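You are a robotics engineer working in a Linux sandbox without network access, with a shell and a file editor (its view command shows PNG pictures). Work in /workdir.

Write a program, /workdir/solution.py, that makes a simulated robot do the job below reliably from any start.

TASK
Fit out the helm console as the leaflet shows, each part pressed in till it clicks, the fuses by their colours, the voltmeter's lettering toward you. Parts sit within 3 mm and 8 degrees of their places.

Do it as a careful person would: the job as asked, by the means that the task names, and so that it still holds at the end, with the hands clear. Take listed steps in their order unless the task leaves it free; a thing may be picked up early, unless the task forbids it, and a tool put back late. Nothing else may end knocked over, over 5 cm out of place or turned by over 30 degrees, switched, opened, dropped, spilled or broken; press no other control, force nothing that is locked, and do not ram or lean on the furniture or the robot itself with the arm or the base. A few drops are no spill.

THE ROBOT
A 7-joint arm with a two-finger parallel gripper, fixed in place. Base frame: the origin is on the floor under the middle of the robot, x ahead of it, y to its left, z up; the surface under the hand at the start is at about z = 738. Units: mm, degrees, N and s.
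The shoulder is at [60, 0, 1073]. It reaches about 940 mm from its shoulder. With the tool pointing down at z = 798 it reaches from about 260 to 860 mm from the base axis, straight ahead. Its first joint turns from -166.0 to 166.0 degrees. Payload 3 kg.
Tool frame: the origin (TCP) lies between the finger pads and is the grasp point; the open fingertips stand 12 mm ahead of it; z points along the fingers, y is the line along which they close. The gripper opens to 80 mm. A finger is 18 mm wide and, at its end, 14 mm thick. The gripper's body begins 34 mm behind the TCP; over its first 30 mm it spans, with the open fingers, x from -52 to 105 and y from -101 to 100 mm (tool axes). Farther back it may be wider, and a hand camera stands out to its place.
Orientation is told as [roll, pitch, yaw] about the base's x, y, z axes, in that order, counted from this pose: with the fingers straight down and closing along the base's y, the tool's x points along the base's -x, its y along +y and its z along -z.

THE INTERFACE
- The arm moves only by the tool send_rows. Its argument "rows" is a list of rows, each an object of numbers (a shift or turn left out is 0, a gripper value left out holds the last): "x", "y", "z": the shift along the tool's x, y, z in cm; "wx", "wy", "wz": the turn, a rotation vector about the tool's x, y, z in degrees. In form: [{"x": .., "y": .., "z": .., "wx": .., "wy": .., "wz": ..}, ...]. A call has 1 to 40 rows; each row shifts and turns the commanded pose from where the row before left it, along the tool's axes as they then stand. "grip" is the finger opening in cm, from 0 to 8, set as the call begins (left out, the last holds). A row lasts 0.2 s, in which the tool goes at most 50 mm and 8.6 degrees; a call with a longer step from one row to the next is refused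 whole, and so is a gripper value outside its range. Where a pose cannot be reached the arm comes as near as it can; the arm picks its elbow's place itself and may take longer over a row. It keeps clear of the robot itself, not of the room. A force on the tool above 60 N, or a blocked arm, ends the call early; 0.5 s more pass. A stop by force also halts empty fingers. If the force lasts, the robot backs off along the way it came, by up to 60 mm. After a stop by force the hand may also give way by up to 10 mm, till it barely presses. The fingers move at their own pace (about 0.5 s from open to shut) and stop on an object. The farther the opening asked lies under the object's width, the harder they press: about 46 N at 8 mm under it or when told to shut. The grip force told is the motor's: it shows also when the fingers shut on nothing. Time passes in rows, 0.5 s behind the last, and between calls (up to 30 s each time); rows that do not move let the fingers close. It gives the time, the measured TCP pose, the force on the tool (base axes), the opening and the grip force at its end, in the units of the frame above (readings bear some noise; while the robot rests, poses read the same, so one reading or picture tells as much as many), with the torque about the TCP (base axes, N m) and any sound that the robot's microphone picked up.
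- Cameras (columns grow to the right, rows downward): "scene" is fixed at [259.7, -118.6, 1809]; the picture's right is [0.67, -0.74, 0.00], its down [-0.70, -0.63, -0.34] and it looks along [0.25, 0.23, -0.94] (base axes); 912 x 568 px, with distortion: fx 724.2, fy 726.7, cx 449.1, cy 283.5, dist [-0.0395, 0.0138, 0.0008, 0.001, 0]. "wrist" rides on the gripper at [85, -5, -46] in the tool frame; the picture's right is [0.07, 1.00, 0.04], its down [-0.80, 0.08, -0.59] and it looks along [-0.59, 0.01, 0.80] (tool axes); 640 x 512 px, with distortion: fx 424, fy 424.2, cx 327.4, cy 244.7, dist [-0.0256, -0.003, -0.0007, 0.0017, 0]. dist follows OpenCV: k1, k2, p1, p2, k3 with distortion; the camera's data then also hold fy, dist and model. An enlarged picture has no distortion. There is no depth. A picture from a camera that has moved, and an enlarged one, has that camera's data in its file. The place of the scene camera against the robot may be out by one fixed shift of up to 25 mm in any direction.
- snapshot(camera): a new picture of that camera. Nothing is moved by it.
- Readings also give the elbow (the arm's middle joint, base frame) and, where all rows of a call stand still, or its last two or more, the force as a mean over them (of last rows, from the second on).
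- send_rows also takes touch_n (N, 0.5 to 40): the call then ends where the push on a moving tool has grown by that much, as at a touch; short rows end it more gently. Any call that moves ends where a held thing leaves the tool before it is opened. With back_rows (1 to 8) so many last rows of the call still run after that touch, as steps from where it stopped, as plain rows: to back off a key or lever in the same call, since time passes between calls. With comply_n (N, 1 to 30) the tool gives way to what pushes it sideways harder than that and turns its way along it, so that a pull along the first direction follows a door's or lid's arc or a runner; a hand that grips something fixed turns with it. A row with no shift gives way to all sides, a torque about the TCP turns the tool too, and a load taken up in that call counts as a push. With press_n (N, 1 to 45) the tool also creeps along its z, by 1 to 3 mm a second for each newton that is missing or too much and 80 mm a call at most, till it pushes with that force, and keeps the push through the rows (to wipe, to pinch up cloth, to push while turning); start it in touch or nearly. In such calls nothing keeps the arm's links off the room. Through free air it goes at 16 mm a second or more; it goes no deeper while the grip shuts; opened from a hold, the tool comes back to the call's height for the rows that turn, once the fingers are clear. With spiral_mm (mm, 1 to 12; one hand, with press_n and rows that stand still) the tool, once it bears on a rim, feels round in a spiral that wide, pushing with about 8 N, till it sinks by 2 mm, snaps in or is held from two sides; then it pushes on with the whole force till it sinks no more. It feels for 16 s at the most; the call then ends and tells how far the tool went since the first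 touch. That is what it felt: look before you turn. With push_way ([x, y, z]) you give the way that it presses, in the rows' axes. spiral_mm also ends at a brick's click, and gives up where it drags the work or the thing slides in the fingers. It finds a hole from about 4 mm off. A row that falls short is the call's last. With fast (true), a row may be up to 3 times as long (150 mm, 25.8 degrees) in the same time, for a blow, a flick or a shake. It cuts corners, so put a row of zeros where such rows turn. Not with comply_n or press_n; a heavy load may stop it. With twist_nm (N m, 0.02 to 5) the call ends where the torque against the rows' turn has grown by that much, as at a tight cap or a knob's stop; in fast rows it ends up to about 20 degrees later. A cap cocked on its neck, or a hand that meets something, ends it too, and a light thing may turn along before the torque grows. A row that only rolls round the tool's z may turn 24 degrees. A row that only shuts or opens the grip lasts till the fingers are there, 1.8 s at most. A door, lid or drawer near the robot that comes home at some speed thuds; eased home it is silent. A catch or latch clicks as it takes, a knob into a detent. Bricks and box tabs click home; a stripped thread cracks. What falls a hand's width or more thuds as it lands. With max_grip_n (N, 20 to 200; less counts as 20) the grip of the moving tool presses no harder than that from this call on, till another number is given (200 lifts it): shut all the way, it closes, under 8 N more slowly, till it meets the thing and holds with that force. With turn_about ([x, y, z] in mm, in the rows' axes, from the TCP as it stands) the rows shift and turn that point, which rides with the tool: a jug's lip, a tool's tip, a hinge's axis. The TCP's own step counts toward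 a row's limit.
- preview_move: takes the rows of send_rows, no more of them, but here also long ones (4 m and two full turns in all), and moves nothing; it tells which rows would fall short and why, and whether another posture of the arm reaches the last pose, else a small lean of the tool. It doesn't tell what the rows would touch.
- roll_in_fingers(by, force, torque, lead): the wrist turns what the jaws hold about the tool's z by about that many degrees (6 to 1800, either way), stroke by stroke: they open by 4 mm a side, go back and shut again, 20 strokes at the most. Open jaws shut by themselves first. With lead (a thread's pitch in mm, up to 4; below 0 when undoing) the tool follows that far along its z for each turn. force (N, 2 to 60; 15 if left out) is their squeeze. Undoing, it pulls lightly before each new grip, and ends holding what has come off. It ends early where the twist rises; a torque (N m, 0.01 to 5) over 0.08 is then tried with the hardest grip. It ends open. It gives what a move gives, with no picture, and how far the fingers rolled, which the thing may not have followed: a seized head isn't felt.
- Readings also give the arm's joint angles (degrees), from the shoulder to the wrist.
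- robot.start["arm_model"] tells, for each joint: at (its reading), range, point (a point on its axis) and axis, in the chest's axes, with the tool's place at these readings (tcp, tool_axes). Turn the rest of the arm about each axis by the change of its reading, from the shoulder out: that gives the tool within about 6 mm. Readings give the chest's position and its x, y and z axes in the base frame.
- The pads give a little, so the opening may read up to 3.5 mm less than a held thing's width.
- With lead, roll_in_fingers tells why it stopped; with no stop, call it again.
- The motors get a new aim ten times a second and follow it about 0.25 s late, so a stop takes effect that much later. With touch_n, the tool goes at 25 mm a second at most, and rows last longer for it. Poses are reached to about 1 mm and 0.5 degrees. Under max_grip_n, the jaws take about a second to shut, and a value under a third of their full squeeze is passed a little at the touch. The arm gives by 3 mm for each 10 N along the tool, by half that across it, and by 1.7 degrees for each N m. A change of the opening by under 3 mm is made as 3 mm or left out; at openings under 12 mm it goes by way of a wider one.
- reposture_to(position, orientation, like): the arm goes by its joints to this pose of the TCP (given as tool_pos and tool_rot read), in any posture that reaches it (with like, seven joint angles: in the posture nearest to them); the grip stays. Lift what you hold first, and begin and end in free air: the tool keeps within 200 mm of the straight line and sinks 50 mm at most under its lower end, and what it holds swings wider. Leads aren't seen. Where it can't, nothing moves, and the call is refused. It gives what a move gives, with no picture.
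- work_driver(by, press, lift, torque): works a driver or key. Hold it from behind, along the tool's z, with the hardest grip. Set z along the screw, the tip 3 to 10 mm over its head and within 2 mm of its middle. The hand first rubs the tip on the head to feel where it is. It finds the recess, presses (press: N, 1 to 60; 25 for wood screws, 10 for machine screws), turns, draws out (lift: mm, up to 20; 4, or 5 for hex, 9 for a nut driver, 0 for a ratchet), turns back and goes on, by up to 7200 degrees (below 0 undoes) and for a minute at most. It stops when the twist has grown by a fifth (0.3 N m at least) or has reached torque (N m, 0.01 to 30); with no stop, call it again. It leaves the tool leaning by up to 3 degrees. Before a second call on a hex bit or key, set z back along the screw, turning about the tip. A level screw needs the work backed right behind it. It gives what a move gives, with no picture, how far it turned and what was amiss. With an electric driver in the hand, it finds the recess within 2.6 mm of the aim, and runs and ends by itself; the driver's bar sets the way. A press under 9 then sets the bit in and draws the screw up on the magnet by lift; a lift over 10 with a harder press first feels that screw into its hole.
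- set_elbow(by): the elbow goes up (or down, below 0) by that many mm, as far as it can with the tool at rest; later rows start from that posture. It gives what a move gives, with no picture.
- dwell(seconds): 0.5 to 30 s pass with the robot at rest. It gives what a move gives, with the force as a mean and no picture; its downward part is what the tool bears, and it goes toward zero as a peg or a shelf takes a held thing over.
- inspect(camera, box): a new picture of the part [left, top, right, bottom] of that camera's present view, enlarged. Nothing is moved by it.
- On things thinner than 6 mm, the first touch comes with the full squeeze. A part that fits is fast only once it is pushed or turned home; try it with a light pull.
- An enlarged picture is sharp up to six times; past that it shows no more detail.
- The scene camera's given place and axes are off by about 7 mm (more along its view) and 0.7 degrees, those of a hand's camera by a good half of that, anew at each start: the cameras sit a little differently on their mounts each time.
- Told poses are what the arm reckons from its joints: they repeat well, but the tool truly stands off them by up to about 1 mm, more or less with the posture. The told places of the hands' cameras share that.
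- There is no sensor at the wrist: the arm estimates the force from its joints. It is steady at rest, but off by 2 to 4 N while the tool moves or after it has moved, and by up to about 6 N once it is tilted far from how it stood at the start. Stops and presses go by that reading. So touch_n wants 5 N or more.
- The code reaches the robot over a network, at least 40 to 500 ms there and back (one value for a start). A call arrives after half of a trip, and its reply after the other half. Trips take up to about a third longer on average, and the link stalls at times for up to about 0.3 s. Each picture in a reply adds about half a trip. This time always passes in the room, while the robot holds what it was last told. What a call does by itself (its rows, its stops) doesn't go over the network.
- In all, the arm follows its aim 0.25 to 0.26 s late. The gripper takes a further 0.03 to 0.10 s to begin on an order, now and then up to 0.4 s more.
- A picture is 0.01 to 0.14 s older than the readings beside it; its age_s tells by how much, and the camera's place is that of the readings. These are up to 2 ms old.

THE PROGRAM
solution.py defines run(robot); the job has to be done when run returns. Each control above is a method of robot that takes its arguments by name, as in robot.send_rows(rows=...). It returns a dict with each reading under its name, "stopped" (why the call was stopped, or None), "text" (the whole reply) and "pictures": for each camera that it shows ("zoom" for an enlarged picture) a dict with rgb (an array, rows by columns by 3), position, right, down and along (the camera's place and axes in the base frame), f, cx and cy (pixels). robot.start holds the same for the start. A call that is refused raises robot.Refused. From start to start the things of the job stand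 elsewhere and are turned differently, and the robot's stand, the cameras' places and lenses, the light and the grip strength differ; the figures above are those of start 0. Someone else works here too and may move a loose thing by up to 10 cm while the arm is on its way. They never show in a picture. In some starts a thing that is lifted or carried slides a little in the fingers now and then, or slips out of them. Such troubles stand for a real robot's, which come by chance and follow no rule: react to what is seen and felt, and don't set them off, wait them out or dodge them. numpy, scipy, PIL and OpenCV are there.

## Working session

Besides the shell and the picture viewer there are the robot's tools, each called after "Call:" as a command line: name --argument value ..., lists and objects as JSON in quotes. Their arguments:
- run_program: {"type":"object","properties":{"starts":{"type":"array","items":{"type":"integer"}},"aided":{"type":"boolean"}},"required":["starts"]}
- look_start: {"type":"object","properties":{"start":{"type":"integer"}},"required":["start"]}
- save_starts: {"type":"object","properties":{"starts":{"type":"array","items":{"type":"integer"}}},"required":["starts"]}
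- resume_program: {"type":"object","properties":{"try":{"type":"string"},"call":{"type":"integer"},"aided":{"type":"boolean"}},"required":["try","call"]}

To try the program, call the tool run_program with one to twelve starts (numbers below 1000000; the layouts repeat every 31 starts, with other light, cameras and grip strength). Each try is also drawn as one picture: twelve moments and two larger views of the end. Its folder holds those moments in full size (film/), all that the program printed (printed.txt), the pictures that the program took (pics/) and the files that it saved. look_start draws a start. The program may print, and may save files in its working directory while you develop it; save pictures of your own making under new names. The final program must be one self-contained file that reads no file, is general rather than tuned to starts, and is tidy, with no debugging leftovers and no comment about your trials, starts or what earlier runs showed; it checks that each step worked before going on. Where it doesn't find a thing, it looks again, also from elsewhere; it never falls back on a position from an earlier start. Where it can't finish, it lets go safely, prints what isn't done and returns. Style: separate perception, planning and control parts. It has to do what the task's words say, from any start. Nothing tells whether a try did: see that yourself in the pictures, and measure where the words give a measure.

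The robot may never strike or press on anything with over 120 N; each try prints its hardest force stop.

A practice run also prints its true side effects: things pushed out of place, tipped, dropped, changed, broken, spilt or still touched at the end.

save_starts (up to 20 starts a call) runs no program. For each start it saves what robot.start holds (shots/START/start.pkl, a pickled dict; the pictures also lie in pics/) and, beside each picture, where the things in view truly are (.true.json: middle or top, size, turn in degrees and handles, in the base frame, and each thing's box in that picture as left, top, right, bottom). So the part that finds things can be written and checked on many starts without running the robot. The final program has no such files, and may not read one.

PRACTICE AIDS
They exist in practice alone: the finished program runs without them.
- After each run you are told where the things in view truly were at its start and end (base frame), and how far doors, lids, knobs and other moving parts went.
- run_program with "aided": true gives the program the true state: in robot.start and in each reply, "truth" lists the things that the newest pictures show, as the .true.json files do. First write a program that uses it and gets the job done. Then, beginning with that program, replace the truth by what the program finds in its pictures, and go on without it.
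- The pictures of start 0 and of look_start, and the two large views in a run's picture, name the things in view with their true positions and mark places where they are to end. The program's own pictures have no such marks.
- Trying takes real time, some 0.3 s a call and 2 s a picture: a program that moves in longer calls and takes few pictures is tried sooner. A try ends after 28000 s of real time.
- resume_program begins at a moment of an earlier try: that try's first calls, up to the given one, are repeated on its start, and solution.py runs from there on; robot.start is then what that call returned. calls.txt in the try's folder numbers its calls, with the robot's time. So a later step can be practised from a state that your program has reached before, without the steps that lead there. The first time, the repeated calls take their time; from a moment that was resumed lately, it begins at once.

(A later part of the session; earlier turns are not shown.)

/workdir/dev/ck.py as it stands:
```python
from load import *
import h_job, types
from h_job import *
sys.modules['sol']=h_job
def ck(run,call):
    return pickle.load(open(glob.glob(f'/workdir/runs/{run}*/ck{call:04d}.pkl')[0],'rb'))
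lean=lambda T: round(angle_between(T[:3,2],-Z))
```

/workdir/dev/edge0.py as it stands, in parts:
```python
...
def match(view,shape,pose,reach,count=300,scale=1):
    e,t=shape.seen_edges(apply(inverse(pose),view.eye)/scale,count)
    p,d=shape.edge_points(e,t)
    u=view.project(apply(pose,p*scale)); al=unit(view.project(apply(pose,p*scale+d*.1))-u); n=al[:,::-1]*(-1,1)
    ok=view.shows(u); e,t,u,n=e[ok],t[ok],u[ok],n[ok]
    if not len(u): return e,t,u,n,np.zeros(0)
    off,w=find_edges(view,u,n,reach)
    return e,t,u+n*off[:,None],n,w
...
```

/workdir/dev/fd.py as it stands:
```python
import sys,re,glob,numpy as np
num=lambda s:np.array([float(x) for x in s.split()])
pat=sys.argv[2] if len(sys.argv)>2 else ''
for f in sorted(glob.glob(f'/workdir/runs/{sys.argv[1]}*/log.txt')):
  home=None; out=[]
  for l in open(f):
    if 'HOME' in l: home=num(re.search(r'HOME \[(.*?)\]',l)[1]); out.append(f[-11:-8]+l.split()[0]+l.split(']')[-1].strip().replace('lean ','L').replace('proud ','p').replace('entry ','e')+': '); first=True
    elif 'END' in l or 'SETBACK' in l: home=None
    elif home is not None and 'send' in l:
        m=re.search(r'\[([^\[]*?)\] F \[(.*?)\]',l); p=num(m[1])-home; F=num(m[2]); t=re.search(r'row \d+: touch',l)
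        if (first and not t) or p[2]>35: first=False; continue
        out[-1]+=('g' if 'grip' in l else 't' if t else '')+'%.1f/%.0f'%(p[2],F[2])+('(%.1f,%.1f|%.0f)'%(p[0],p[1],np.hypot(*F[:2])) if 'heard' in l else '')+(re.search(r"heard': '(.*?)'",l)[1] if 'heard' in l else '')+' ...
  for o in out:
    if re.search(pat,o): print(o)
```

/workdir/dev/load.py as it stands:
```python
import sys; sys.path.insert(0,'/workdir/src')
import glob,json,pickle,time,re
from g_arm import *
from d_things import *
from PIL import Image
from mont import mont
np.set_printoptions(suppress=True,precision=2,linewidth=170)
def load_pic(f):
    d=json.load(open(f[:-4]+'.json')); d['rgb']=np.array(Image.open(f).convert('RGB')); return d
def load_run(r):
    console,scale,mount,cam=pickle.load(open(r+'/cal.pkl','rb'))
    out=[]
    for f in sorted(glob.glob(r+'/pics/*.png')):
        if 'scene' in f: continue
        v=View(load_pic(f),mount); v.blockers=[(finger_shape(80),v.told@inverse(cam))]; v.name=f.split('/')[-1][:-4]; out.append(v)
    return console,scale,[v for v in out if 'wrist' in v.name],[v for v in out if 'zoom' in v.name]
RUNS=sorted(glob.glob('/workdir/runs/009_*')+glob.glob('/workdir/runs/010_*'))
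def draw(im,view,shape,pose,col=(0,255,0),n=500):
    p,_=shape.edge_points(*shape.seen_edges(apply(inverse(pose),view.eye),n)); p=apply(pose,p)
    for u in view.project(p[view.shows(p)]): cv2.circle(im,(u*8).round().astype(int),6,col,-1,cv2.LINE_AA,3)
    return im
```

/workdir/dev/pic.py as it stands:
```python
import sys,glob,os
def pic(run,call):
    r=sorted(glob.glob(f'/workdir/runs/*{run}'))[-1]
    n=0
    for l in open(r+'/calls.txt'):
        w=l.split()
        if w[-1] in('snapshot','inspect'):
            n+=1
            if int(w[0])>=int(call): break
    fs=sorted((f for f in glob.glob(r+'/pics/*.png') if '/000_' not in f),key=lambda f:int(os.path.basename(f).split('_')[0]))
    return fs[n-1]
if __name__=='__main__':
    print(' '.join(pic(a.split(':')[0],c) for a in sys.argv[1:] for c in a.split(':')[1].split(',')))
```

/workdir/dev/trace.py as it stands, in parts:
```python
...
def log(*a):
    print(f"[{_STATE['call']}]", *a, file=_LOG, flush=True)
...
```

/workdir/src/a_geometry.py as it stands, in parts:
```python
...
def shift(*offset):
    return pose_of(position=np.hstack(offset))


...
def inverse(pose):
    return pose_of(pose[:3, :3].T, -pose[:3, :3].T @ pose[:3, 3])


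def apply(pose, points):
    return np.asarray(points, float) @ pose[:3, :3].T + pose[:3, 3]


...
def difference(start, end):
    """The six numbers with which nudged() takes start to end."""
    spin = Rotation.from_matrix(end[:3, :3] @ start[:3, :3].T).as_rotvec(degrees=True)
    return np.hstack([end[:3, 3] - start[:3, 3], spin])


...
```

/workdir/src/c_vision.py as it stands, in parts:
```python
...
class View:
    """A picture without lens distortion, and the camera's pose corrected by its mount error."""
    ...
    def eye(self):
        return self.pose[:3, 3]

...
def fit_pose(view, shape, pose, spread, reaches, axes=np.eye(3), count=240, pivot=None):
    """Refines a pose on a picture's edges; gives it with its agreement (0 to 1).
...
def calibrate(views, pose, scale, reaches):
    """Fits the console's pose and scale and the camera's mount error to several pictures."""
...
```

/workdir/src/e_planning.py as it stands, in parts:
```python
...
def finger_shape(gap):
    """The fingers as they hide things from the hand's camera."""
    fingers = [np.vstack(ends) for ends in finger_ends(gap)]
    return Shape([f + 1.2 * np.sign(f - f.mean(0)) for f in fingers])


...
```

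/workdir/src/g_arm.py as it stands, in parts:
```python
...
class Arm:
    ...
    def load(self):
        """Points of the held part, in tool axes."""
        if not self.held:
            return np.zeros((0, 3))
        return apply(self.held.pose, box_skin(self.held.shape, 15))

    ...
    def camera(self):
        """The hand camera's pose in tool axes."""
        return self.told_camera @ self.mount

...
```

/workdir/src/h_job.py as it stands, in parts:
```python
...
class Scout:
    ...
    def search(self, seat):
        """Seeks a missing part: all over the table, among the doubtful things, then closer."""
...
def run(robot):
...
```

```bash
cd /workdir && ls runs/026_start165 | grep -v -e dbg_ -e '^ck' ; ls runs/026_start165/pics | head -12; ls shots | wc -l; ls shots | tr '\n' ' '; cat > dev/t43.py <<'E'
from ck import *
import re
np.set_printoptions(suppress=True,precision=2,linewidth=170)
for d in sorted(glob.glob('/workdir/runs/02[56]*')):
    f=sorted(glob.glob(d+'/ck*.pkl'))[0]
    job,=pickle.load(open(f,'rb'))
    c=np.array([[float(x) for x in m.split()] for m in re.findall(r'CONSOLE \[(.*?)\]',open(d+'/log.txt').read())])
    print(d[-3:],difference(np.eye(4),job.arm.mount),'tz %.2f'%job.bench.table_z,'scale %.4f'%job.bench.scale,'cam',job.arm.told_camera[:3,3],job.arm.camera[:3,3],'corr',np.hypot(c[:,0],c[:,1]).mean().round(2),c[:,2].mean().round(2))
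E
cd dev && python3 t43.py
```

```text
calls.txt
film
film.png
inhand.pk
log.txt
pics
printed.txt
solution.py
000_scene.json
000_scene.png
000_wrist.json
000_wrist.png
003_wrist.json
003_wrist.png
006_wrist.json
006_wrist.png
008_wrist.json
008_wrist.png
010_wrist.json
010_wrist.png
34
0 1 10 11 12 13 14 15 16 17 18 19 2 20 21 22 23 24 25 26 27 28 29 3 30 31 32 4 5 6 62 7 8 9 157 [ 1.52 -1.75 -0.26 -0.19 -0.03 -0.07] tz 748.47 scale 1.0522 cam [ 89.2   3.2 -47.1] [ 90.9    4.66 -46.46] corr 0.33 -0.13
158 [ 2.2  -0.63  9.06  0.39 -0.32  0.17] tz 732.32 scale 0.9747 cam [ 87.09   3.   -48.95] [ 82.3    4.83 -41.13] corr 0.8 -0.03
159 [-1.62  0.56  2.73 -0.11 -0.11 -0.13] tz 741.12 scale 1.0086 cam [ 93.7  -0.2 -48.4] [ 91.72  -1.89 -46.5 ] corr 0.34 0.04
160 [-3.03  0.44  9.71 -0.08 -0.17 -0.28] tz 749.65 scale 0.9358 cam [ 93.3   4.4 -50.8] [ 87.09   1.11 -43.44] corr 0.64 -0.06
161 [-1.27  1.73 -1.24  0.17 -0.1   0.03] tz 732.87 scale 1.0775 cam [ 91.7   1.  -47.3] [ 90.83  -0.21 -49.28] corr 0.49 -0.28
162 [-0.93 -0.4  -0.48 -0.22  0.08  0.13] tz 736.64 scale 1.0065 cam [ 91.3  -4.6 -52. ] [ 91.92  -5.52 -52.13] corr 1.13 -0.13
163 [-0.49 -0.59  1.43 -0.37 -0.28  0.15] tz 734.04 scale 1.0504 cam [ 95.3   -1.24 -51.2 ] [ 95.01  -1.63 -49.66] corr 0.48 -0.04
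164 [0.62 1.66 2.46 0.   0.08 0.37] tz 732.12 scale 1.0691 cam [ 85.18   2.9  -49.65] [ 82.36   3.45 -48.68] corr 0.65 -0.02
165 [-3.34 -0.42  5.96  0.27  0.33  0.15] tz 740.66 scale 0.9810 cam [ 90.3  -0.4 -47.1] [ 87.2   -3.54 -41.87] corr 1.47 -0.72
166 [ 1.09 -3.28 -2.93 -0.21 -0.06 -0.  ] tz 748.33 scale 1.0005 cam [ 92.9   4.2 -52.8] [ 97.2    5.27 -53.77] corr 0.66 0.04
167 [-3.75  0.6  -2.09  0.11  0.13  0.37] tz 738.11 scale 1.0289 cam [ 87.5  -1.  -50.2] [ 87.9   -4.71 -52.4 ] corr 0.47 0.09
168 [ 0.63 -0.03  1.42 -0.27  0.17 -0.01] tz 740.42 scale 0.9693 cam [ 90.01  -4.53 -48.89] [ 89.27  -3.94 -47.66] corr 0.69 -0.32
169 [ 3.41 -3.59  2.79 -0.18 -0.25 -0.07] tz 733.89 scale 1.0492 cam [ 93.6   5.2 -51.3] [ 95.11   8.43 -46.87] corr 0.67 0.08
170 [-3.27  0.17 -5.61 -0.03  0.01  0.31] tz 746.34 scale 0.9742 cam [ 86.8   1.3 -48.7] [ 89.88  -2.25 -53.19] corr 0.82 0.01
171 [-1.6   0.59  6.95  0.35  0.3   0.27] tz 734.45 scale 0.9726 cam [ 95.19  -2.87 -52.41] [ 90.5   -4.65 -47.3 ] corr 0.69 0.1
172 [ 1.16  3.01  3.03  0.43 -0.17  0.43] tz 739.01 scale 0.9819 cam [ 87.08  -1.65 -48.75] [ 83.1   -0.04 -47.71] corr 0.49 -0.33
173 [-1.27 -1.72 -0.5   0.36  0.17  0.35] tz 748.98 scale 0.9696 cam [ 89.5  -4.2 -49.8] [ 91.1   -5.59 -49.2 ] corr 0.77 0.02
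174 [-2.77  1.74 -0.44  0.24 -0.11  0.08] tz 737.45 scale 1.0591 cam [ 89.3  -5.8 -51.1] [ 88.07  -8.39 -52.73] corr 0.45 -0.04
```

```bash
cd /workdir && python3 dev/mont.py 3 640 runs/026_start165/pics/000_wrist.png runs/026_start165/pics/006_wrist.png runs/026_start165/pics/010_wrist.png runs/026_start170/pics/000_wrist.png runs/025_start160/pics/000_wrist.png runs/025_start158/pics/000_wrist.png; cat dev/mont.py dev/load.py; ls shots/0 shots/0/pics; cat shots/0/pics/*wrist.json; head -c 900 shots/0/pics/*wrist*.true.json
```

```text
import sys
from PIL import Image
def mont(fs,cols=2,w=912,out='/tmp/m.png'):
    ims=[Image.open(f).convert('RGB') if isinstance(f,str) else Image.fromarray(f) for f in fs]
    ims=[i.resize((w,int(i.height*w/i.width)),Image.LANCZOS) for i in ims]
    h=max(i.height for i in ims); rows=(len(ims)+cols-1)//cols
    W=Image.new('RGB',(w*cols,h*rows))
    for k,i in enumerate(ims): W.paste(i,((k%cols)*w,(k//cols)*h))
    W.save(out)
if __name__=='__main__': mont(sys.argv[3:],int(sys.argv[1]),int(sys.argv[2]))
import sys; sys.path.insert(0,'/workdir/src')
import glob,json,pickle,time,re
from g_arm import *
from d_things import *
from PIL import Image
from mont import mont
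np.set_printoptions(suppress=True,precision=2,linewidth=170)
def load_pic(f):
    d=json.load(open(f[:-4]+'.json')); d['rgb']=np.array(Image.open(f).convert('RGB')); return d
def load_run(r):
    console,scale,mount,cam=pickle.load(open(r+'/cal.pkl','rb'))
    out=[]
    for f in sorted(glob.glob(r+'/pics/*.png')):
        if 'scene' in f: continue
        v=View(load_pic(f),mount); v.blockers=[(finger_shape(80),v.told@inverse(cam))]; v.name=f.split('/')[-1][:-4]; out.append(v)
    return console,scale,[v for v in out if 'wrist' in v.name],[v for v in out if 'zoom' in v.name]
RUNS=sorted(glob.glob('/workdir/runs/009_*')+glob.glob('/workdir/runs/010_*'))
def draw(im,view,shape,pose,col=(0,255,0),n=500):
    p,_=shape.edge_points(*shape.seen_edges(apply(inverse(pose),view.eye),n)); p=apply(pose,p)
    for u in view.project(p[view.shows(p)]): cv2.circle(im,(u*8).round().astype(int),6,col,-1,cv2.LINE_AA,3)
    return im
shots/0:
pics
start.pkl

shots/0/pics:
000_scene.json
000_scene.png
000_scene.true.json
000_wrist.json
000_wrist.png
000_wrist.true.json
{"position": [277.5, 421.1, 1091.6], "right": [-0.0665, 0.9971, -0.0379], "down": [0.8011, 0.076, 0.5937], "along": [0.5948, 0.0092, -0.8038], "f": 424.0, "cx": 327.4, "cy": 244.7, "fy": 424.2, "dist": [-0.0256, -0.003, -0.0007, 0.0017, 0], "model": "radial", "age_s": 0.023}{"time_s": 0.0, "things": [{"name": "lamp rocker", "centre": [387.0, 518.0, 749.0], "size": [24.0, 43.0, 37.0], "yaw": 90.0, "tilt": 84, "foot_top_z": [735.0, 763.0], "box": [424, 76, 483, 138]}, {"name": "lamp rocker", "centre": [510.0, 354.0, 749.0], "size": [24.0, 43.0, 37.0], "yaw": -127.0, "tilt": 84, "foot_top_z": [735.0, 763.0], "box": [230, 192, 282, 244]}, {"name": "lamp rocker", "centre": [591.0, 491.0, 749.0], "size": [24.0, 43.0, 37.0], "yaw":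 -177.0, "tilt": 84, "foot_top_z": [735.0, 763.0], "box": [362, 271, 404, 308]}, {"name": "horn rocker", "centre": [411.0, 105.0, 749.0], "size": [24.0, 43.0, 37.0], "yaw": 39.0, "tilt": 84, "foot_top_z": [735.0, 763.0], "box": [-11, 91, -1, 112]}, {"name": "voltmeter", "centre": [383.0, 330.0, 751.0], "size": [47.0, 29.0, 27.0], "yaw": 85.0, "tilt": 0, "foot_top_z": [738.0, 765.0], "box": [185, 61, 251, 113]}, {"name": "power outlet bar
```

View /tmp/m.png

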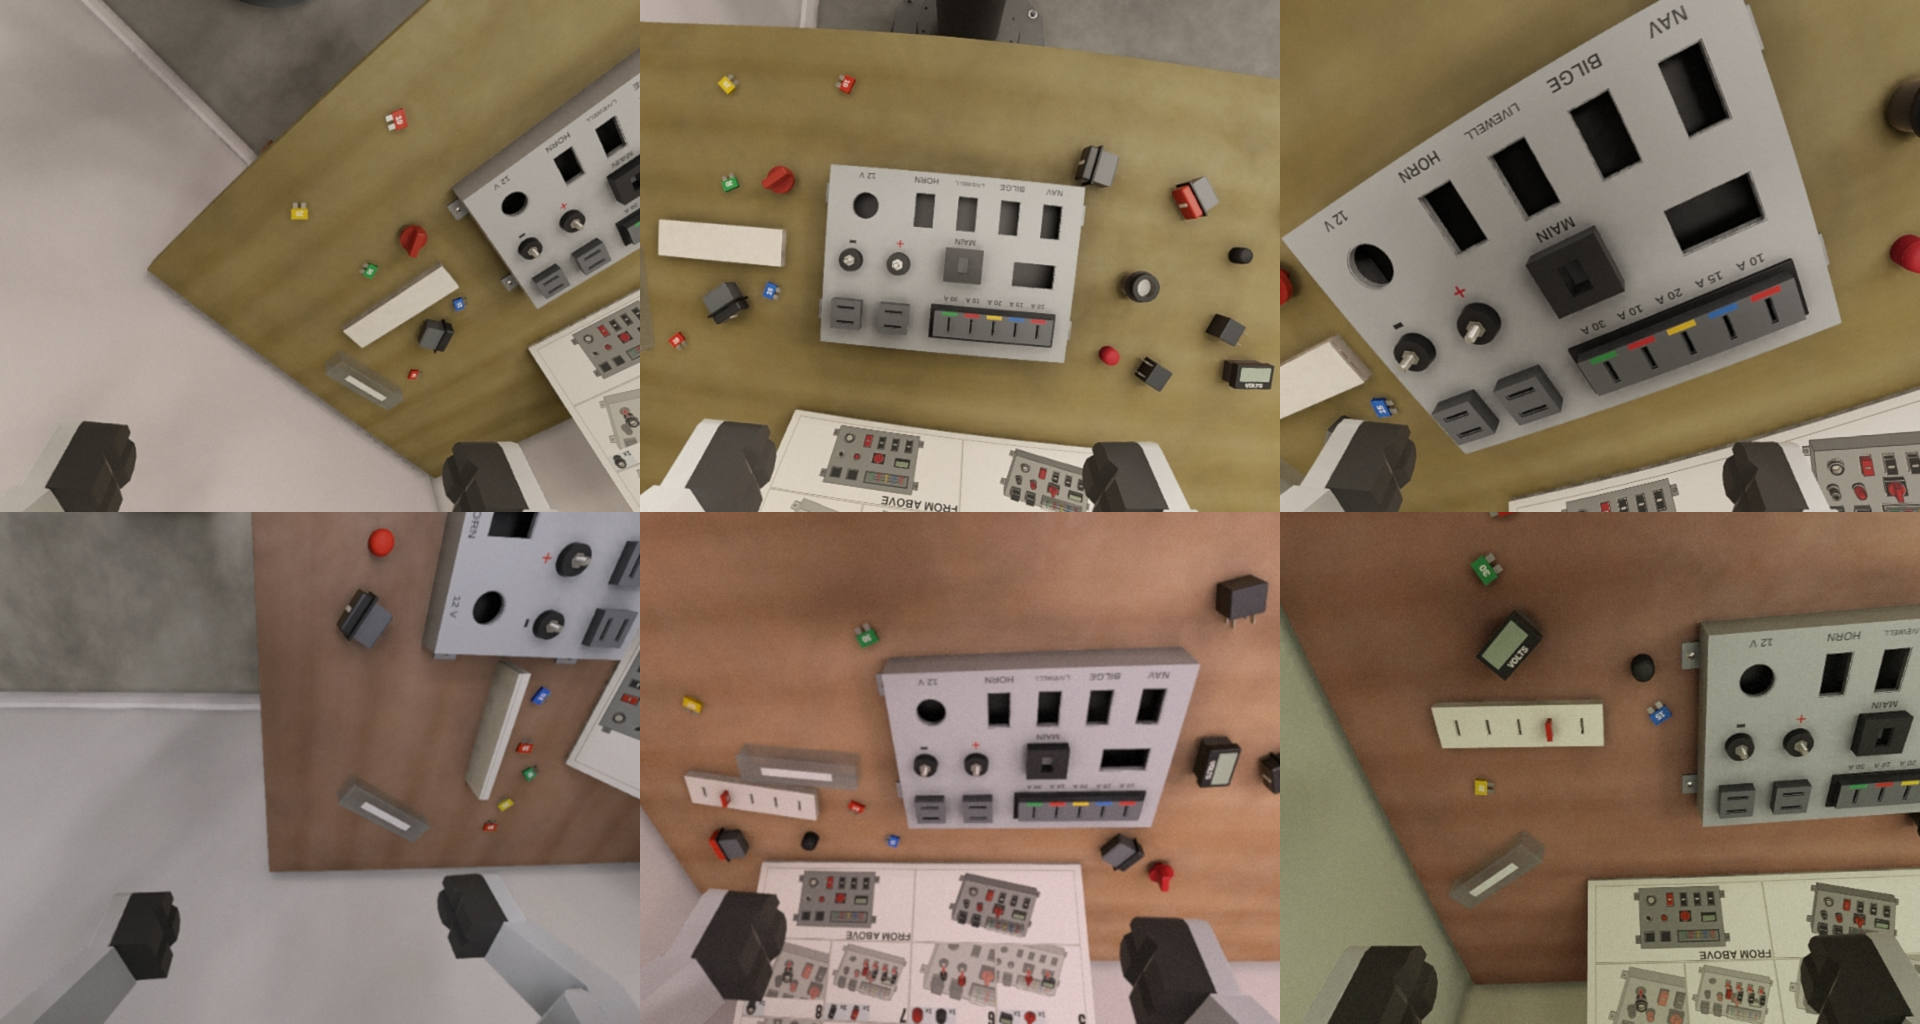

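```bash
cd /workdir && cat > dev/t44.py <<'E'
from ck import *
from pic import pic
import re
np.set_printoptions(suppress=True,precision=2,linewidth=190)
num=lambda s:np.array([float(x) for x in s.split()])
for d in sorted(glob.glob('/workdir/runs/02[56]*')):
    f=sorted(glob.glob(d+'/ck*.pkl'))[0]
    job,=pickle.load(open(f,'rb'))
    L=open(d+'/log.txt').read().split('\n')
    views=[];gap=80
    for l in L:
        m=re.search(r'gap ([\d.]+)',l)
        if m: gap=float(m[1])
        if 'CONSOLE' in l:
            v=View(load_pic(pic(d.split('/')[-1],int(l[1:l.index(']')]))))
            v.blockers=[(finger_shape(gap),v.told@inverse(job.arm.told_camera))]
            views.append(v)
    views=views[:14]
    import c_vision
    # start from the known mount
    for v in views: v.told=v.told@job.arm.mount
    c,s,m,a=calibrate(views,job.bench.console,job.bench.scale,(3,2,2,1.5,1,1,0.7))
    # touches of vertical thin grasps
    t=[]
    for i,l in enumerate(L):
        if 'PLAN' in l: lean0="'lean', 0," in l and 'fuse' in l and 'drag' not in l
        if 'BEGIN take' in l: tk=True
        if 'END take' in l: tk=False
        if "'touch_n': 6" in l and 'touch' in l[-8:] and tk and lean0:
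            t.append(num(re.search(r'\} \[(.*?)\]',l)[1])[2]-12-job.bench.table_z)
    print(d[-3:],'dmount',difference(np.eye(4),m),'dcons',difference(job.bench.console,c)[:3],'ds %.4f'%(s-job.bench.scale),round(a,2),'touch',np.array(t))
E
cd dev && python3 t44.py
```

```text
157 dmount [-0.37  0.14 -0.38  0.01  0.04  0.08] dcons [ 0.1  -0.03  0.03] ds -0.0001 0.69 touch [0.33 0.43]
158 dmount [ 0.05 -0.24  1.44 -0.03 -0.03  0.09] dcons [ 0.34  0.15 -0.72] ds -0.0028 0.63 touch [-0.82 -1.02]
159 dmount [-0.29  0.49 -0.51  0.1   0.03  0.06] dcons [0.12 0.06 0.44] ds 0.0002 0.71 touch [0.58 0.68 0.88 0.58]
160 dmount [0.21 0.06 0.96 0.03 0.03 0.02] dcons [ 0.42  0.01 -0.34] ds -0.0027 0.44 touch [-0.05 -0.05 -0.25]
161 dmount [ 0.03 -0.74  0.36 -0.09 -0.02 -0.06] dcons [-0.25 -0.04 -0.8 ] ds -0.0005 0.63 touch [-0.47 -0.37]
162 dmount [ 0.16 -0.25  1.97  0.05 -0.04 -0.24] dcons [ 0.22  0.12 -1.25] ds -0.0026 0.59 touch [-0.74 -0.74 -0.84]
163 dmount [ 0.28  0.18  0.72  0.05 -0.05  0.05] dcons [ 0.18  0.26 -0.1 ] ds -0.0037 0.58 touch [0.26 0.06 0.26]
164 dmount [-0.26  0.88  0.55  0.17  0.04 -0.05] dcons [0.39 0.05 0.13] ds -0.0022 0.48 touch [-0.12 -0.02 -0.12  0.18]
165 dmount [ 0.4  -0.78  3.   -0.04 -0.09 -0.11] dcons [ 0.17  0.2  -2.98] ds -0.0021 0.78 touch [-2.36 -2.66 -2.36 -2.46]
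166 dmount [ 0.5   0.27  0.38  0.06 -0.07  0.18] dcons [0.2  0.28 0.04] ds -0.0016 0.56 touch [ 0.07 -0.03  0.27]
167 dmount [ 0.19 -0.15  1.11 -0.04 -0.02 -0.19] dcons [-0.06  0.05 -0.24] ds -0.0035 0.63 touch []
168 dmount [-0.04  0.8   0.39  0.14 -0.03 -0.13] dcons [ 0.33  0.13 -0.14] ds -0.0015 0.63 touch []
169 dmount [-0.24  0.65 -0.5   0.1   0.01  0.08] dcons [ 0.12 -0.12  0.32] ds 0.0001 0.57 touch [0.61]
170 dmount [ 0.5  -0.05  1.3   0.01 -0.13  0.11] dcons [-0.12  0.39 -0.33] ds -0.0039 0.65 touch [0.66]
171 dmount [ 0.06  0.27  0.86  0.06 -0.04  0.15] dcons [ 0.12 -0.06  0.08] ds -0.0039 0.52 touch [1.25]
172 dmount [-0.33 -1.07  0.95 -0.17  0.04 -0.07] dcons [ 0.13  0.18 -1.4 ] ds -0.0006 0.5 touch [-1.21]
173 dmount [-0.47  0.02  0.24  0.03  0.02 -0.22] dcons [-0.08 -0.4   0.02] ds -0.0009 0.6 touch [0.32 0.22 0.32 0.62]
174 dmount [-0.28  0.03  0.56  0.02  0.05  0.06] dcons [ 0.11  0.06 -0.37] ds -0.0000 0.56 touch [-0.55 -0.35 -0.35]
```

```bash
cd /workdir && W=150 dev/lg 026_start169 630 672 | grep -v ADD;  python3 dev/fd.py 026_start169 'rocker' | cut -c1-250 | head -6; d=runs/026_start169; python3 dev/mont.py 3 640 $d/dbg_06[3-5]*_hand.jpg $(python3 dev/pic.py 026_start169:646,670,727)
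```

```text
[630] send {'grip': 0.0} [597.9 170.5 751.6] F [-2.6 2. -1.1] gap 40.9 
[631] INHAND [-0.2 -0. -0.3 0. -0.5 -0.] origin [-0. 0. 0.5] 0.57
[632] send [598.2 170.5 761.3] F [-1.6 0.7 -0.9] gap 40.9 
[633] send [600.9 151.6 813.2] F [-2.9 1.9 -1.1] gap 40.9 
[633] END take None
[633] BEGIN insert
[634] repo [600.7 150.5 963.6] F [-1.8 1.8 0.1] gap 40.9 
[635] repo [332.1 394.3 854.] F [-1.5 -1. -1.3] gap 40.9 
[636] CONSOLE [0.5 -0.8 0.3]
[637] INHAND [-0.1 0. -0.1 0. -0.1 -0.] origin [-0.1 0.1 0.] 0.58
[637] HOME [332.7 393. 793.3] black rocker lean 52 proud 0.0 entry 26.2
[638] send {'touch_n': 9} [333.5 392.8 827.6] F [-1.7 -0.5 -0.3] gap 40.9 
[639] send {'touch_n': 7} [333.2 392.9 821.] F [-0.9 -0.6 1.1] gap 40.9 @ 7: touch 
[640] send [333.1 392.9 821.] F [-1.6 -2.4 6.9] gap 40.9 
[641] send [332.9 392.6 820.8] F [-0.6 -1.6 11.6] gap 40.9 
[642] send [332.8 392.6 820.8] F [-0.8 -2.5 14.6] gap 40.9 
[643] send [332.2 393.5 821.1] F [0. -1.1 0.4] gap 40.9 
[644] send [332.4 393.3 853.7] F [-2.2 -1.2 -1.2] gap 40.9 
[645] repo [332.3 393.7 853.6] F [-1.5 -1. -1.1] gap 40.9 
[646] CONSOLE [0.4 -0.8 0.3]
[647] INHAND [-4.8 0. 3.6 0. -0.4 -0.] origin [-0.3 0.2 -6.] 0.59
[648] repo [332.4 393.6 859.1] F [-1.6 -0.2 -1.] gap 40.9 
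[649] CONSOLE [0.4 -0.6 0.1]
[650] INHAND [0.1 0.2 0.2 -0. 0.4 -0.] origin [0.1 -0.4 -0.1] 0.63
[650] HOME [332.8 393.4 799.1] black rocker lean 52 proud 0.0 entry 26.2
[651] send {'touch_n': 9} [332.9 393.2 833.2] F [-2.1 -0.6 -0.8] gap 40.9 
[652] send {'touch_n': 7} [332.7 393.4 821.] F [-3.3 -0.1 0.5] gap 40.9 @ 11: touch 
[653] send [332.8 393.2 821.] F [-3.2 -1.6 6.7] gap 40.9 
[654] send [332.7 393. 820.9] F [-2.6 -0.9 11.5] gap 40.9 
[655] send [332.4 393. 820.7] F [-1.7 -0.4 16.6] gap 40.9 
[656] send [332.3 392.9 820.7] F [-2.2 -2.2 22.8] gap 40.7 
[657] send [332.3 392.9 820.7] F [-2.1 -2.2 22.7] gap 40.7 
[658] send [332.8 393.4 821.] F [-3. -0.8 3.4] gap 40.9 
[659] send [332.7 393.3 820.9] F [-2.4 0.3 5.3] gap 40.9 
[660] send [332.6 393.2 820.9] F [-2.8 -0.3 8.4] gap 40.9 
[661] send [332.6 393.2 820.9] F [-2.9 -1.2 11.5] gap 40.9 
[662] send [332.5 393.1 820.8] F [-3.3 -2. 14.5] gap 40.7 
[663] send [332.4 392.9 820.7] F [-2.3 -0.5 16.3] gap 40.7 
[664] send [332.5 392.8 820.7] F [-4.1 -0.9 19.6] gap 40.7 
[665] send [332.3 392.8 820.7] F [-2.8 -2.1 22.7] gap 40.7 
[666] send [332.5 392.8 820.7] F [-1.4 0.1 25.2] gap 40.7 
[667] send [332.4 392.8 820.7] F [-2. -0.9 28.6] gap 40.7 
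[668] send [332.5 392.7 820.6] F [-3.9 -1.7 31.8] gap 40.7 
[669] send [332.2 392.5 820.5] F [-3.5 -1.4 36.8] gap 40.7 
[670] send [332.1 392.5 820.5] F [-3.8 -2.3 39.8] gap 40.7 
[671] send [332. 392.2 820.3] F [-2.8 -2.3 44.5] gap 40.7 
[672] send [332.3 392.2 820.3] F [-1.8 -3.3 48.2] gap 40.7 
169[582]black rocker L58 p0.0 e26.2: 0.5/2 -1.1/3 -2.6/5 -2.6/4 -2.6/4 g-2.5/0 
169[590]black rocker press: 30.3/-0 t2.2/-1 2.3/5 2.2/10 2.1/14 1.0/18(0.2,0.0|2)snap 1.1/0 g1.1/-1 
169[637]black rocker L52 p0.0 e26.2: t27.7/1 27.7/7 27.5/12 27.5/15 27.8/0 
169[650]black rocker L52 p0.0 e26.2: t21.9/0 21.9/7 21.8/12 21.6/17 21.6/23 21.6/23 21.9/3 21.8/5 21.8/8 21.8/12 21.7/14 21.6/16 21.6/20 21.6/23 21.6/25 21.6/29 21.5/32 21.4/37 21.4/40 21.2/44 21.2/48 20.9/51 21.5/3 g20.5/0 
169[676]black rocker press: 30.4/-0 t22.8/2 22.8/4 22.8/6 22.8/7 22.8/10 22.7/12 22.7/14 22.7/16 22.7/19 22.7/20 22.7/22 22.7/24 22.7/26 22.6/29 22.6/30 22.6/33 22.6/35 22.6/38 22.5/42 22.5/45 22.5/48 22.5/49 22.8/2 g22.8/2 
169[705]black rocker press: 30.1/0 t22.7/0 22.7/6 22.7/10 22.6/15 22.6/21 22.6/26 22.6/32 22.5/39 22.5/42 22.5/46 22.5/51 22.4/55 22.4/58 22.7/3 g22.7/3 
```

View /tmp/m.png

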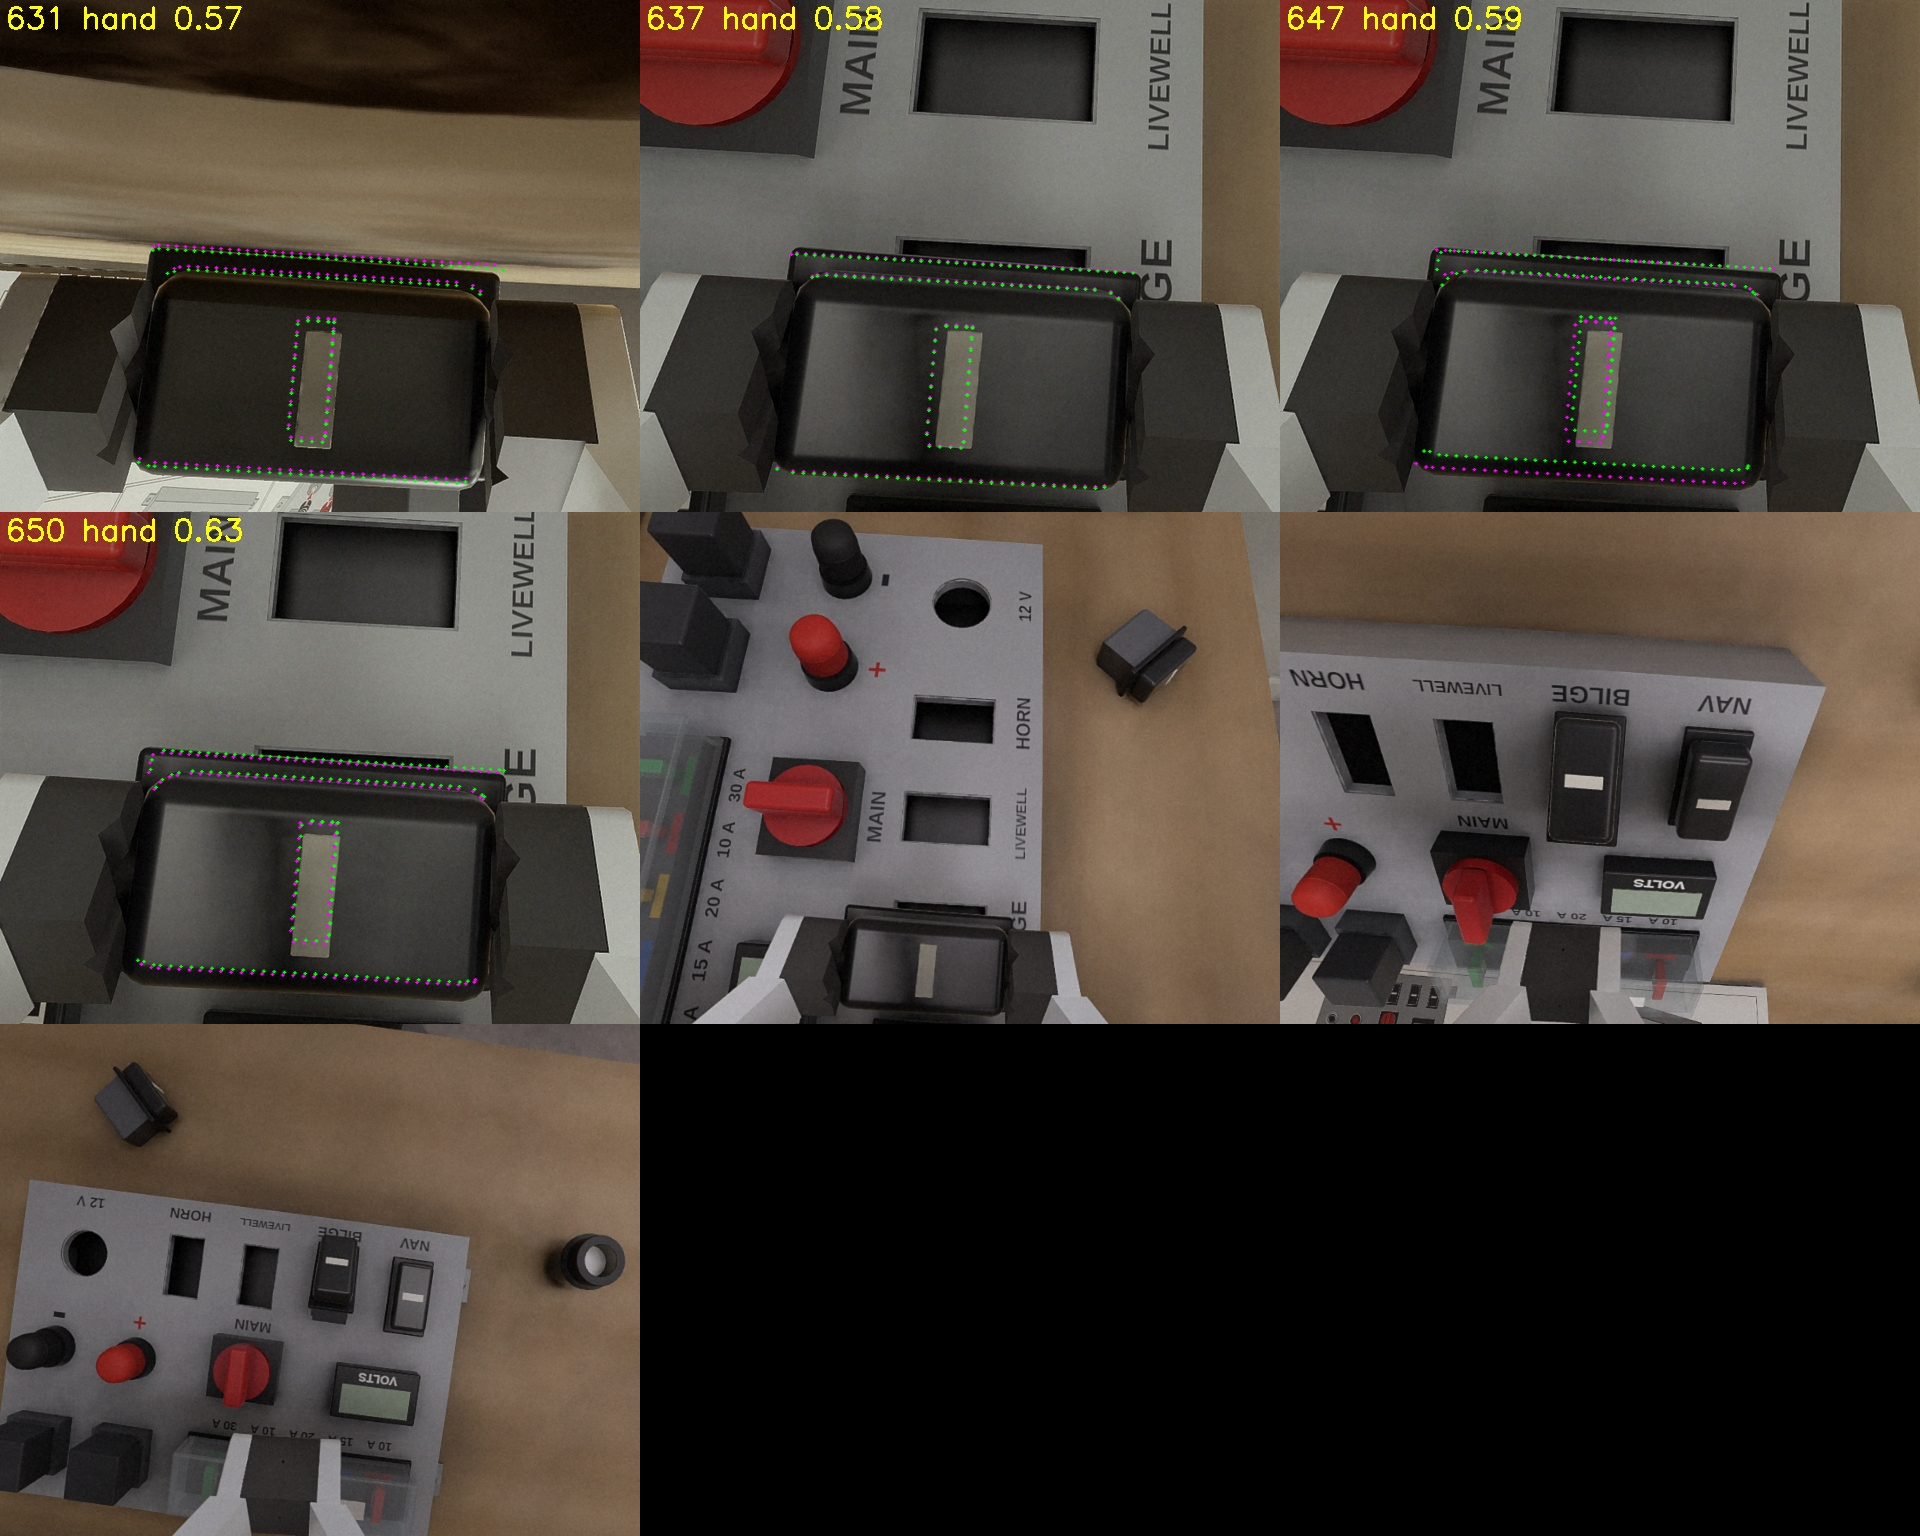

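```bash
cd /workdir && cat > dev/ih.py <<'E'
from ck import *
from pic import pic
def inhand(d):
    job,=pickle.load(open(sorted(glob.glob(d+'/ck*.pkl'))[0],'rb'))
    f=open(d+'/inhand.pk','rb'); out=[]
    while True:
        try: out.append(pickle.load(f))
        except EOFError: break
    return job,out
def view_of(d,job,rec):
    call,kind,pose,tool,gap,usual,res=rec
    return View(load_pic(pic(d.split('/')[-1],call)),job.arm.mount,[(finger_shape(gap),tool)])
E
cat > dev/t45.py <<'E'
from ih import *
np.set_printoptions(suppress=True,precision=1,linewidth=200)
for d in sorted(glob.glob('/workdir/runs/02[56]*')):
    try: job,recs=inhand(d)
    except FileNotFoundError: continue
    ys=[]
    for rec in recs:
        call,kind,pose,tool,gap,usual,res=rec
        if kind not in('fuse','rocker','voltmeter','switch grip') : continue
        v=view_of(d,job,rec); sh=job.bench.kinds[kind].shape
        p=inverse(tool)@pose; p=tool@shift(0,-apply(p,sh.middle)[1],0)@p
        best=max((fit_pose(v,sh,tool@shift(0,y,0)@inverse(tool)@p,(0.5,1,0.5,.15,.6,.15),(1,0.7,.5,.5),tool[:3,:3],500,tool[:3,3]) for y in(-1.2,0,1.2)),key=lambda f:f[1])
        ys.append(kind[0]+'%.1f'%apply(inverse(tool)@best[0],sh.middle)[1])
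    print(d[-3:],' '.join(ys))
E
cd dev && python3 t45.py
```

```text
163 f0.2 f-0.1 f-0.2 f-0.3 f0.1 f-0.2 f-0.1 f0.3 f-0.1 f-0.1 f-0.3 f0.0 f-0.4 f-0.3 f-0.1 f0.1 f-0.6 f-0.1 f-0.5 f0.1 s-0.6 s-0.2 v-0.3 v-0.6 r-0.7 r0.2 r-0.4 r-0.4 r-0.3 r0.0 r0.1 r-0.1 r-0.2 r-0.1 r0.2 r-0.6 r-0.2 r-0.4 r-0.0 r-0.5 r-1.1
164 f0.2 f0.1 f1.2 f0.0 f0.2 f-0.0 f-0.0 f-0.0 f0.2 f-1.0 f1.5 f0.0 f0.0 f0.1 f0.3 f0.6 f1.2 f-1.2 s0.2 s0.1 v0.3 v0.3 r0.4 r0.6 r0.1 r-0.6 r0.3 r-0.3 r0.5 r0.3 r-0.1 r0.0 r0.6 r0.3 r0.3 r-0.2
165 f0.1 f-0.7 f-0.7 f0.3 f-0.2 f-0.2 f-0.6 f-0.4 f-0.1 f-0.3 f-0.5 f0.3 f-0.2 f-0.4 f0.0 f0.2 f-0.3 f-0.3 f-0.0 f-0.2 f-0.2 f-0.3 f-0.2 f-0.2
166 f-0.2 f-0.2 f-0.4 f-0.5 f-0.5 f-0.2 f-0.3 f0.1 f-0.2 f-0.5 f-0.1 f0.2 f-0.1 f-0.1 f0.9 f-0.1 f-0.2 f0.2 s-0.3 s-0.1 v0.0 v-0.2 r-0.2 r0.0 r0.1 r-0.2 r-0.1 r0.1 r-0.3 r-0.2 r0.3 r-0.3 r0.3 r0.5
167 f0.4 f0.2 f1.2 f1.2 f-0.0 f0.3 f-0.1 f-0.3 f1.2 f1.2 f-0.1 f-0.2 f0.1 f0.1 f-0.3 f-0.2 f-0.0 f0.0 r-0.6 r-0.2 s0.2 s0.1 v-0.3 v-0.3 r-0.3 r-0.2 r-0.4 r-0.2 r0.5 r-0.1 r-0.7 r-0.1 r-0.0 r0.0 r0.4 r-0.7
168 f-0.0 f0.1 f-1.1 f-0.2 f0.2 f1.2 f0.4 f0.1 f0.2 f0.4 f0.2 f0.5 f-0.1 f-0.2 s0.3 s0.1 v0.1 v0.4 r0.6 r0.3 r0.3 r-0.1 r-0.1 r0.0 r0.3 r0.1 r0.4 r-0.1 r0.1 r-0.1 r0.1 r0.1
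169 f1.2 f0.8 f0.4 f0.2 f0.1 f0.1 f-1.2 f-1.2 f0.5 f0.3 f-1.2 f1.2 f0.2 f0.4 s0.4 s0.5 v0.2 v0.6 r0.4 r0.9 r0.6 r0.3 r0.4 r0.9 r1.1 r1.2 r0.4 r-1.6 r0.7 r1.3 r-1.1 r-1.0 r0.6 r0.9 r1.0 r0.4 r0.6 r0.4 r0.6 r0.6 r0.7 r0.6 r0.3 r0.1 r0.3 r0.3 r0.5 r0.5 r0.5 r0.5 r0.6 r0.4 r0.3 r0.5 r0.7 r0.4 r0.3 r0.5 r0.2 r0.4 r0.2 r0.3 r0.2 r0.2 r0.5 r0.4 r0.3 r0.4 r0.3 r0.8 r0.3 r0.3 r0.4 r0.5 r0.3 r0.7 r0.6 r0.5 r0.4 r0.0 r0.5 r0.3 r0.6 r0.6 r0.2 r0.5 r0.6 r-0.4 r0.1 r0.4 r0.3
170 f-0.0 f0.5 f-0.0 f0.1 f-0.1 f0.0 f0.2 f-0.0 f-0.2 f-0.1 f-0.3 f-0.2 f-0.2 f-0.1 f-0.3 f0.1 f-0.1 f0.3 f-0.3 f0.2 s-0.2 s0.3 v-0.2 v-0.2 r-0.3 r0.2 r-0.3 r0.2 r-0.1 r-0.3 r-0.5 r-0.6 r-0.5 r-0.5 r-0.5 r-0.3 r0.3 r-0.3 r-0.3 r-0.2 r-0.3 r-0.2 r0.4 r-0.1
171 f0.4 f0.5 f-0.3 f0.2 f-0.2 f-0.1 f-0.4 f-0.2 f0.3 f0.7 f-1.3 f0.1 f-0.0 f-0.1 f0.1 f0.4 f0.3 f0.3 s0.4 s0.1 v-0.0 v0.1 r-0.3 r1.2 r0.3 r-0.3 r0.1 r-0.5 r0.1 r0.1 r0.2 r-0.1
172 f0.4 f0.4 f0.3 f0.0 f-0.1 f0.1 f-0.3 f0.7 f0.6 f0.3 f0.2 f-0.1 f-0.2 f-0.0 f0.5 f-0.2 f-0.0 f-0.1 f-0.0 f-0.5 s0.2 s0.1 v-0.1 v0.2 r0.2 r0.0 r0.5 r0.0 r0.1 r0.3 r0.2 r-0.2 r-0.3 r0.2 r0.3 r0.3 r0.4
173 f0.1 f0.3 f0.3 f0.6 f0.4 f0.4 f0.3 f0.5 f0.3 f0.2 f0.3 f0.4 f0.3 f-0.0 f0.2 f0.1 f0.2 f-0.1 s0.1 s0.4 v0.5 v0.3 r0.3 r0.2 r0.5 r0.5 r0.5 r0.7 r0.3 r0.2 r0.1 r0.5
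174 f0.3 f0.4 f0.0 f0.4 f0.5 f0.1 f0.2 f-0.3 f0.0 f0.4 f0.3 f0.2 f0.3 f0.2 f-0.0 f-0.1 f0.3 f0.8 s0.4 s0.2 v0.2 v0.6 v0.2 r0.6 r0.7 r0.3 r0.2 r1.0 r0.0 r0.5 r-0.0 r0.4 r-0.2 r-0.8 r0.2 r0.7 r0.4 r-0.0 r0.2 r0.0 r0.7
```

```bash
cd /workdir && cat > dev/fd2.py <<'E'
import subprocess,sys,re
for l in subprocess.run(['python3','/workdir/dev/fd.py',*sys.argv[1:]],capture_output=True,text=True).stdout.split('\n'):
    if not l: continue
    h,t=l.split(': ',1); w=t.split()
    pts=[(float(m[1]),int(m[2]),x) for x in w if (m:=re.match(r'[tg]?(-?[\d.]+)/(-?\d+)',x))]
    at15=next((p[0] for p in pts if p[1]>=13),None)
    sn=next((i for i,p in enumerate(pts) if 'snap' in p[2]),None)
    h=re.sub(r'(black|red|clear|green|blue|yellow) ','',h)
    print(h,w[0] if w else '','@15',at15,('SNAP %.1f<-%.1f/%d'%(pts[sn][0],*pts[max(sn-1,0)][:2]) if sn is not None else 'none %.1f/%d'%(min(p[0] for p in pts),max(p[1] for p in pts)) if pts else ''))
E
for k in cover relay switch voltm; do python3 dev/fd2.py 026 $k; done | paste - - | column -t -s$'\t'
```

```text
bash: column: command not found
```

```bash
cd /workdir && for k in boot rocker outlet; do python3 dev/fd2.py 026 $k | grep -v -E '^169\[([7-9]..|....)\]'; done | paste - - | column -t -s$'\t'
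```

```text
bash: column: command not found
```

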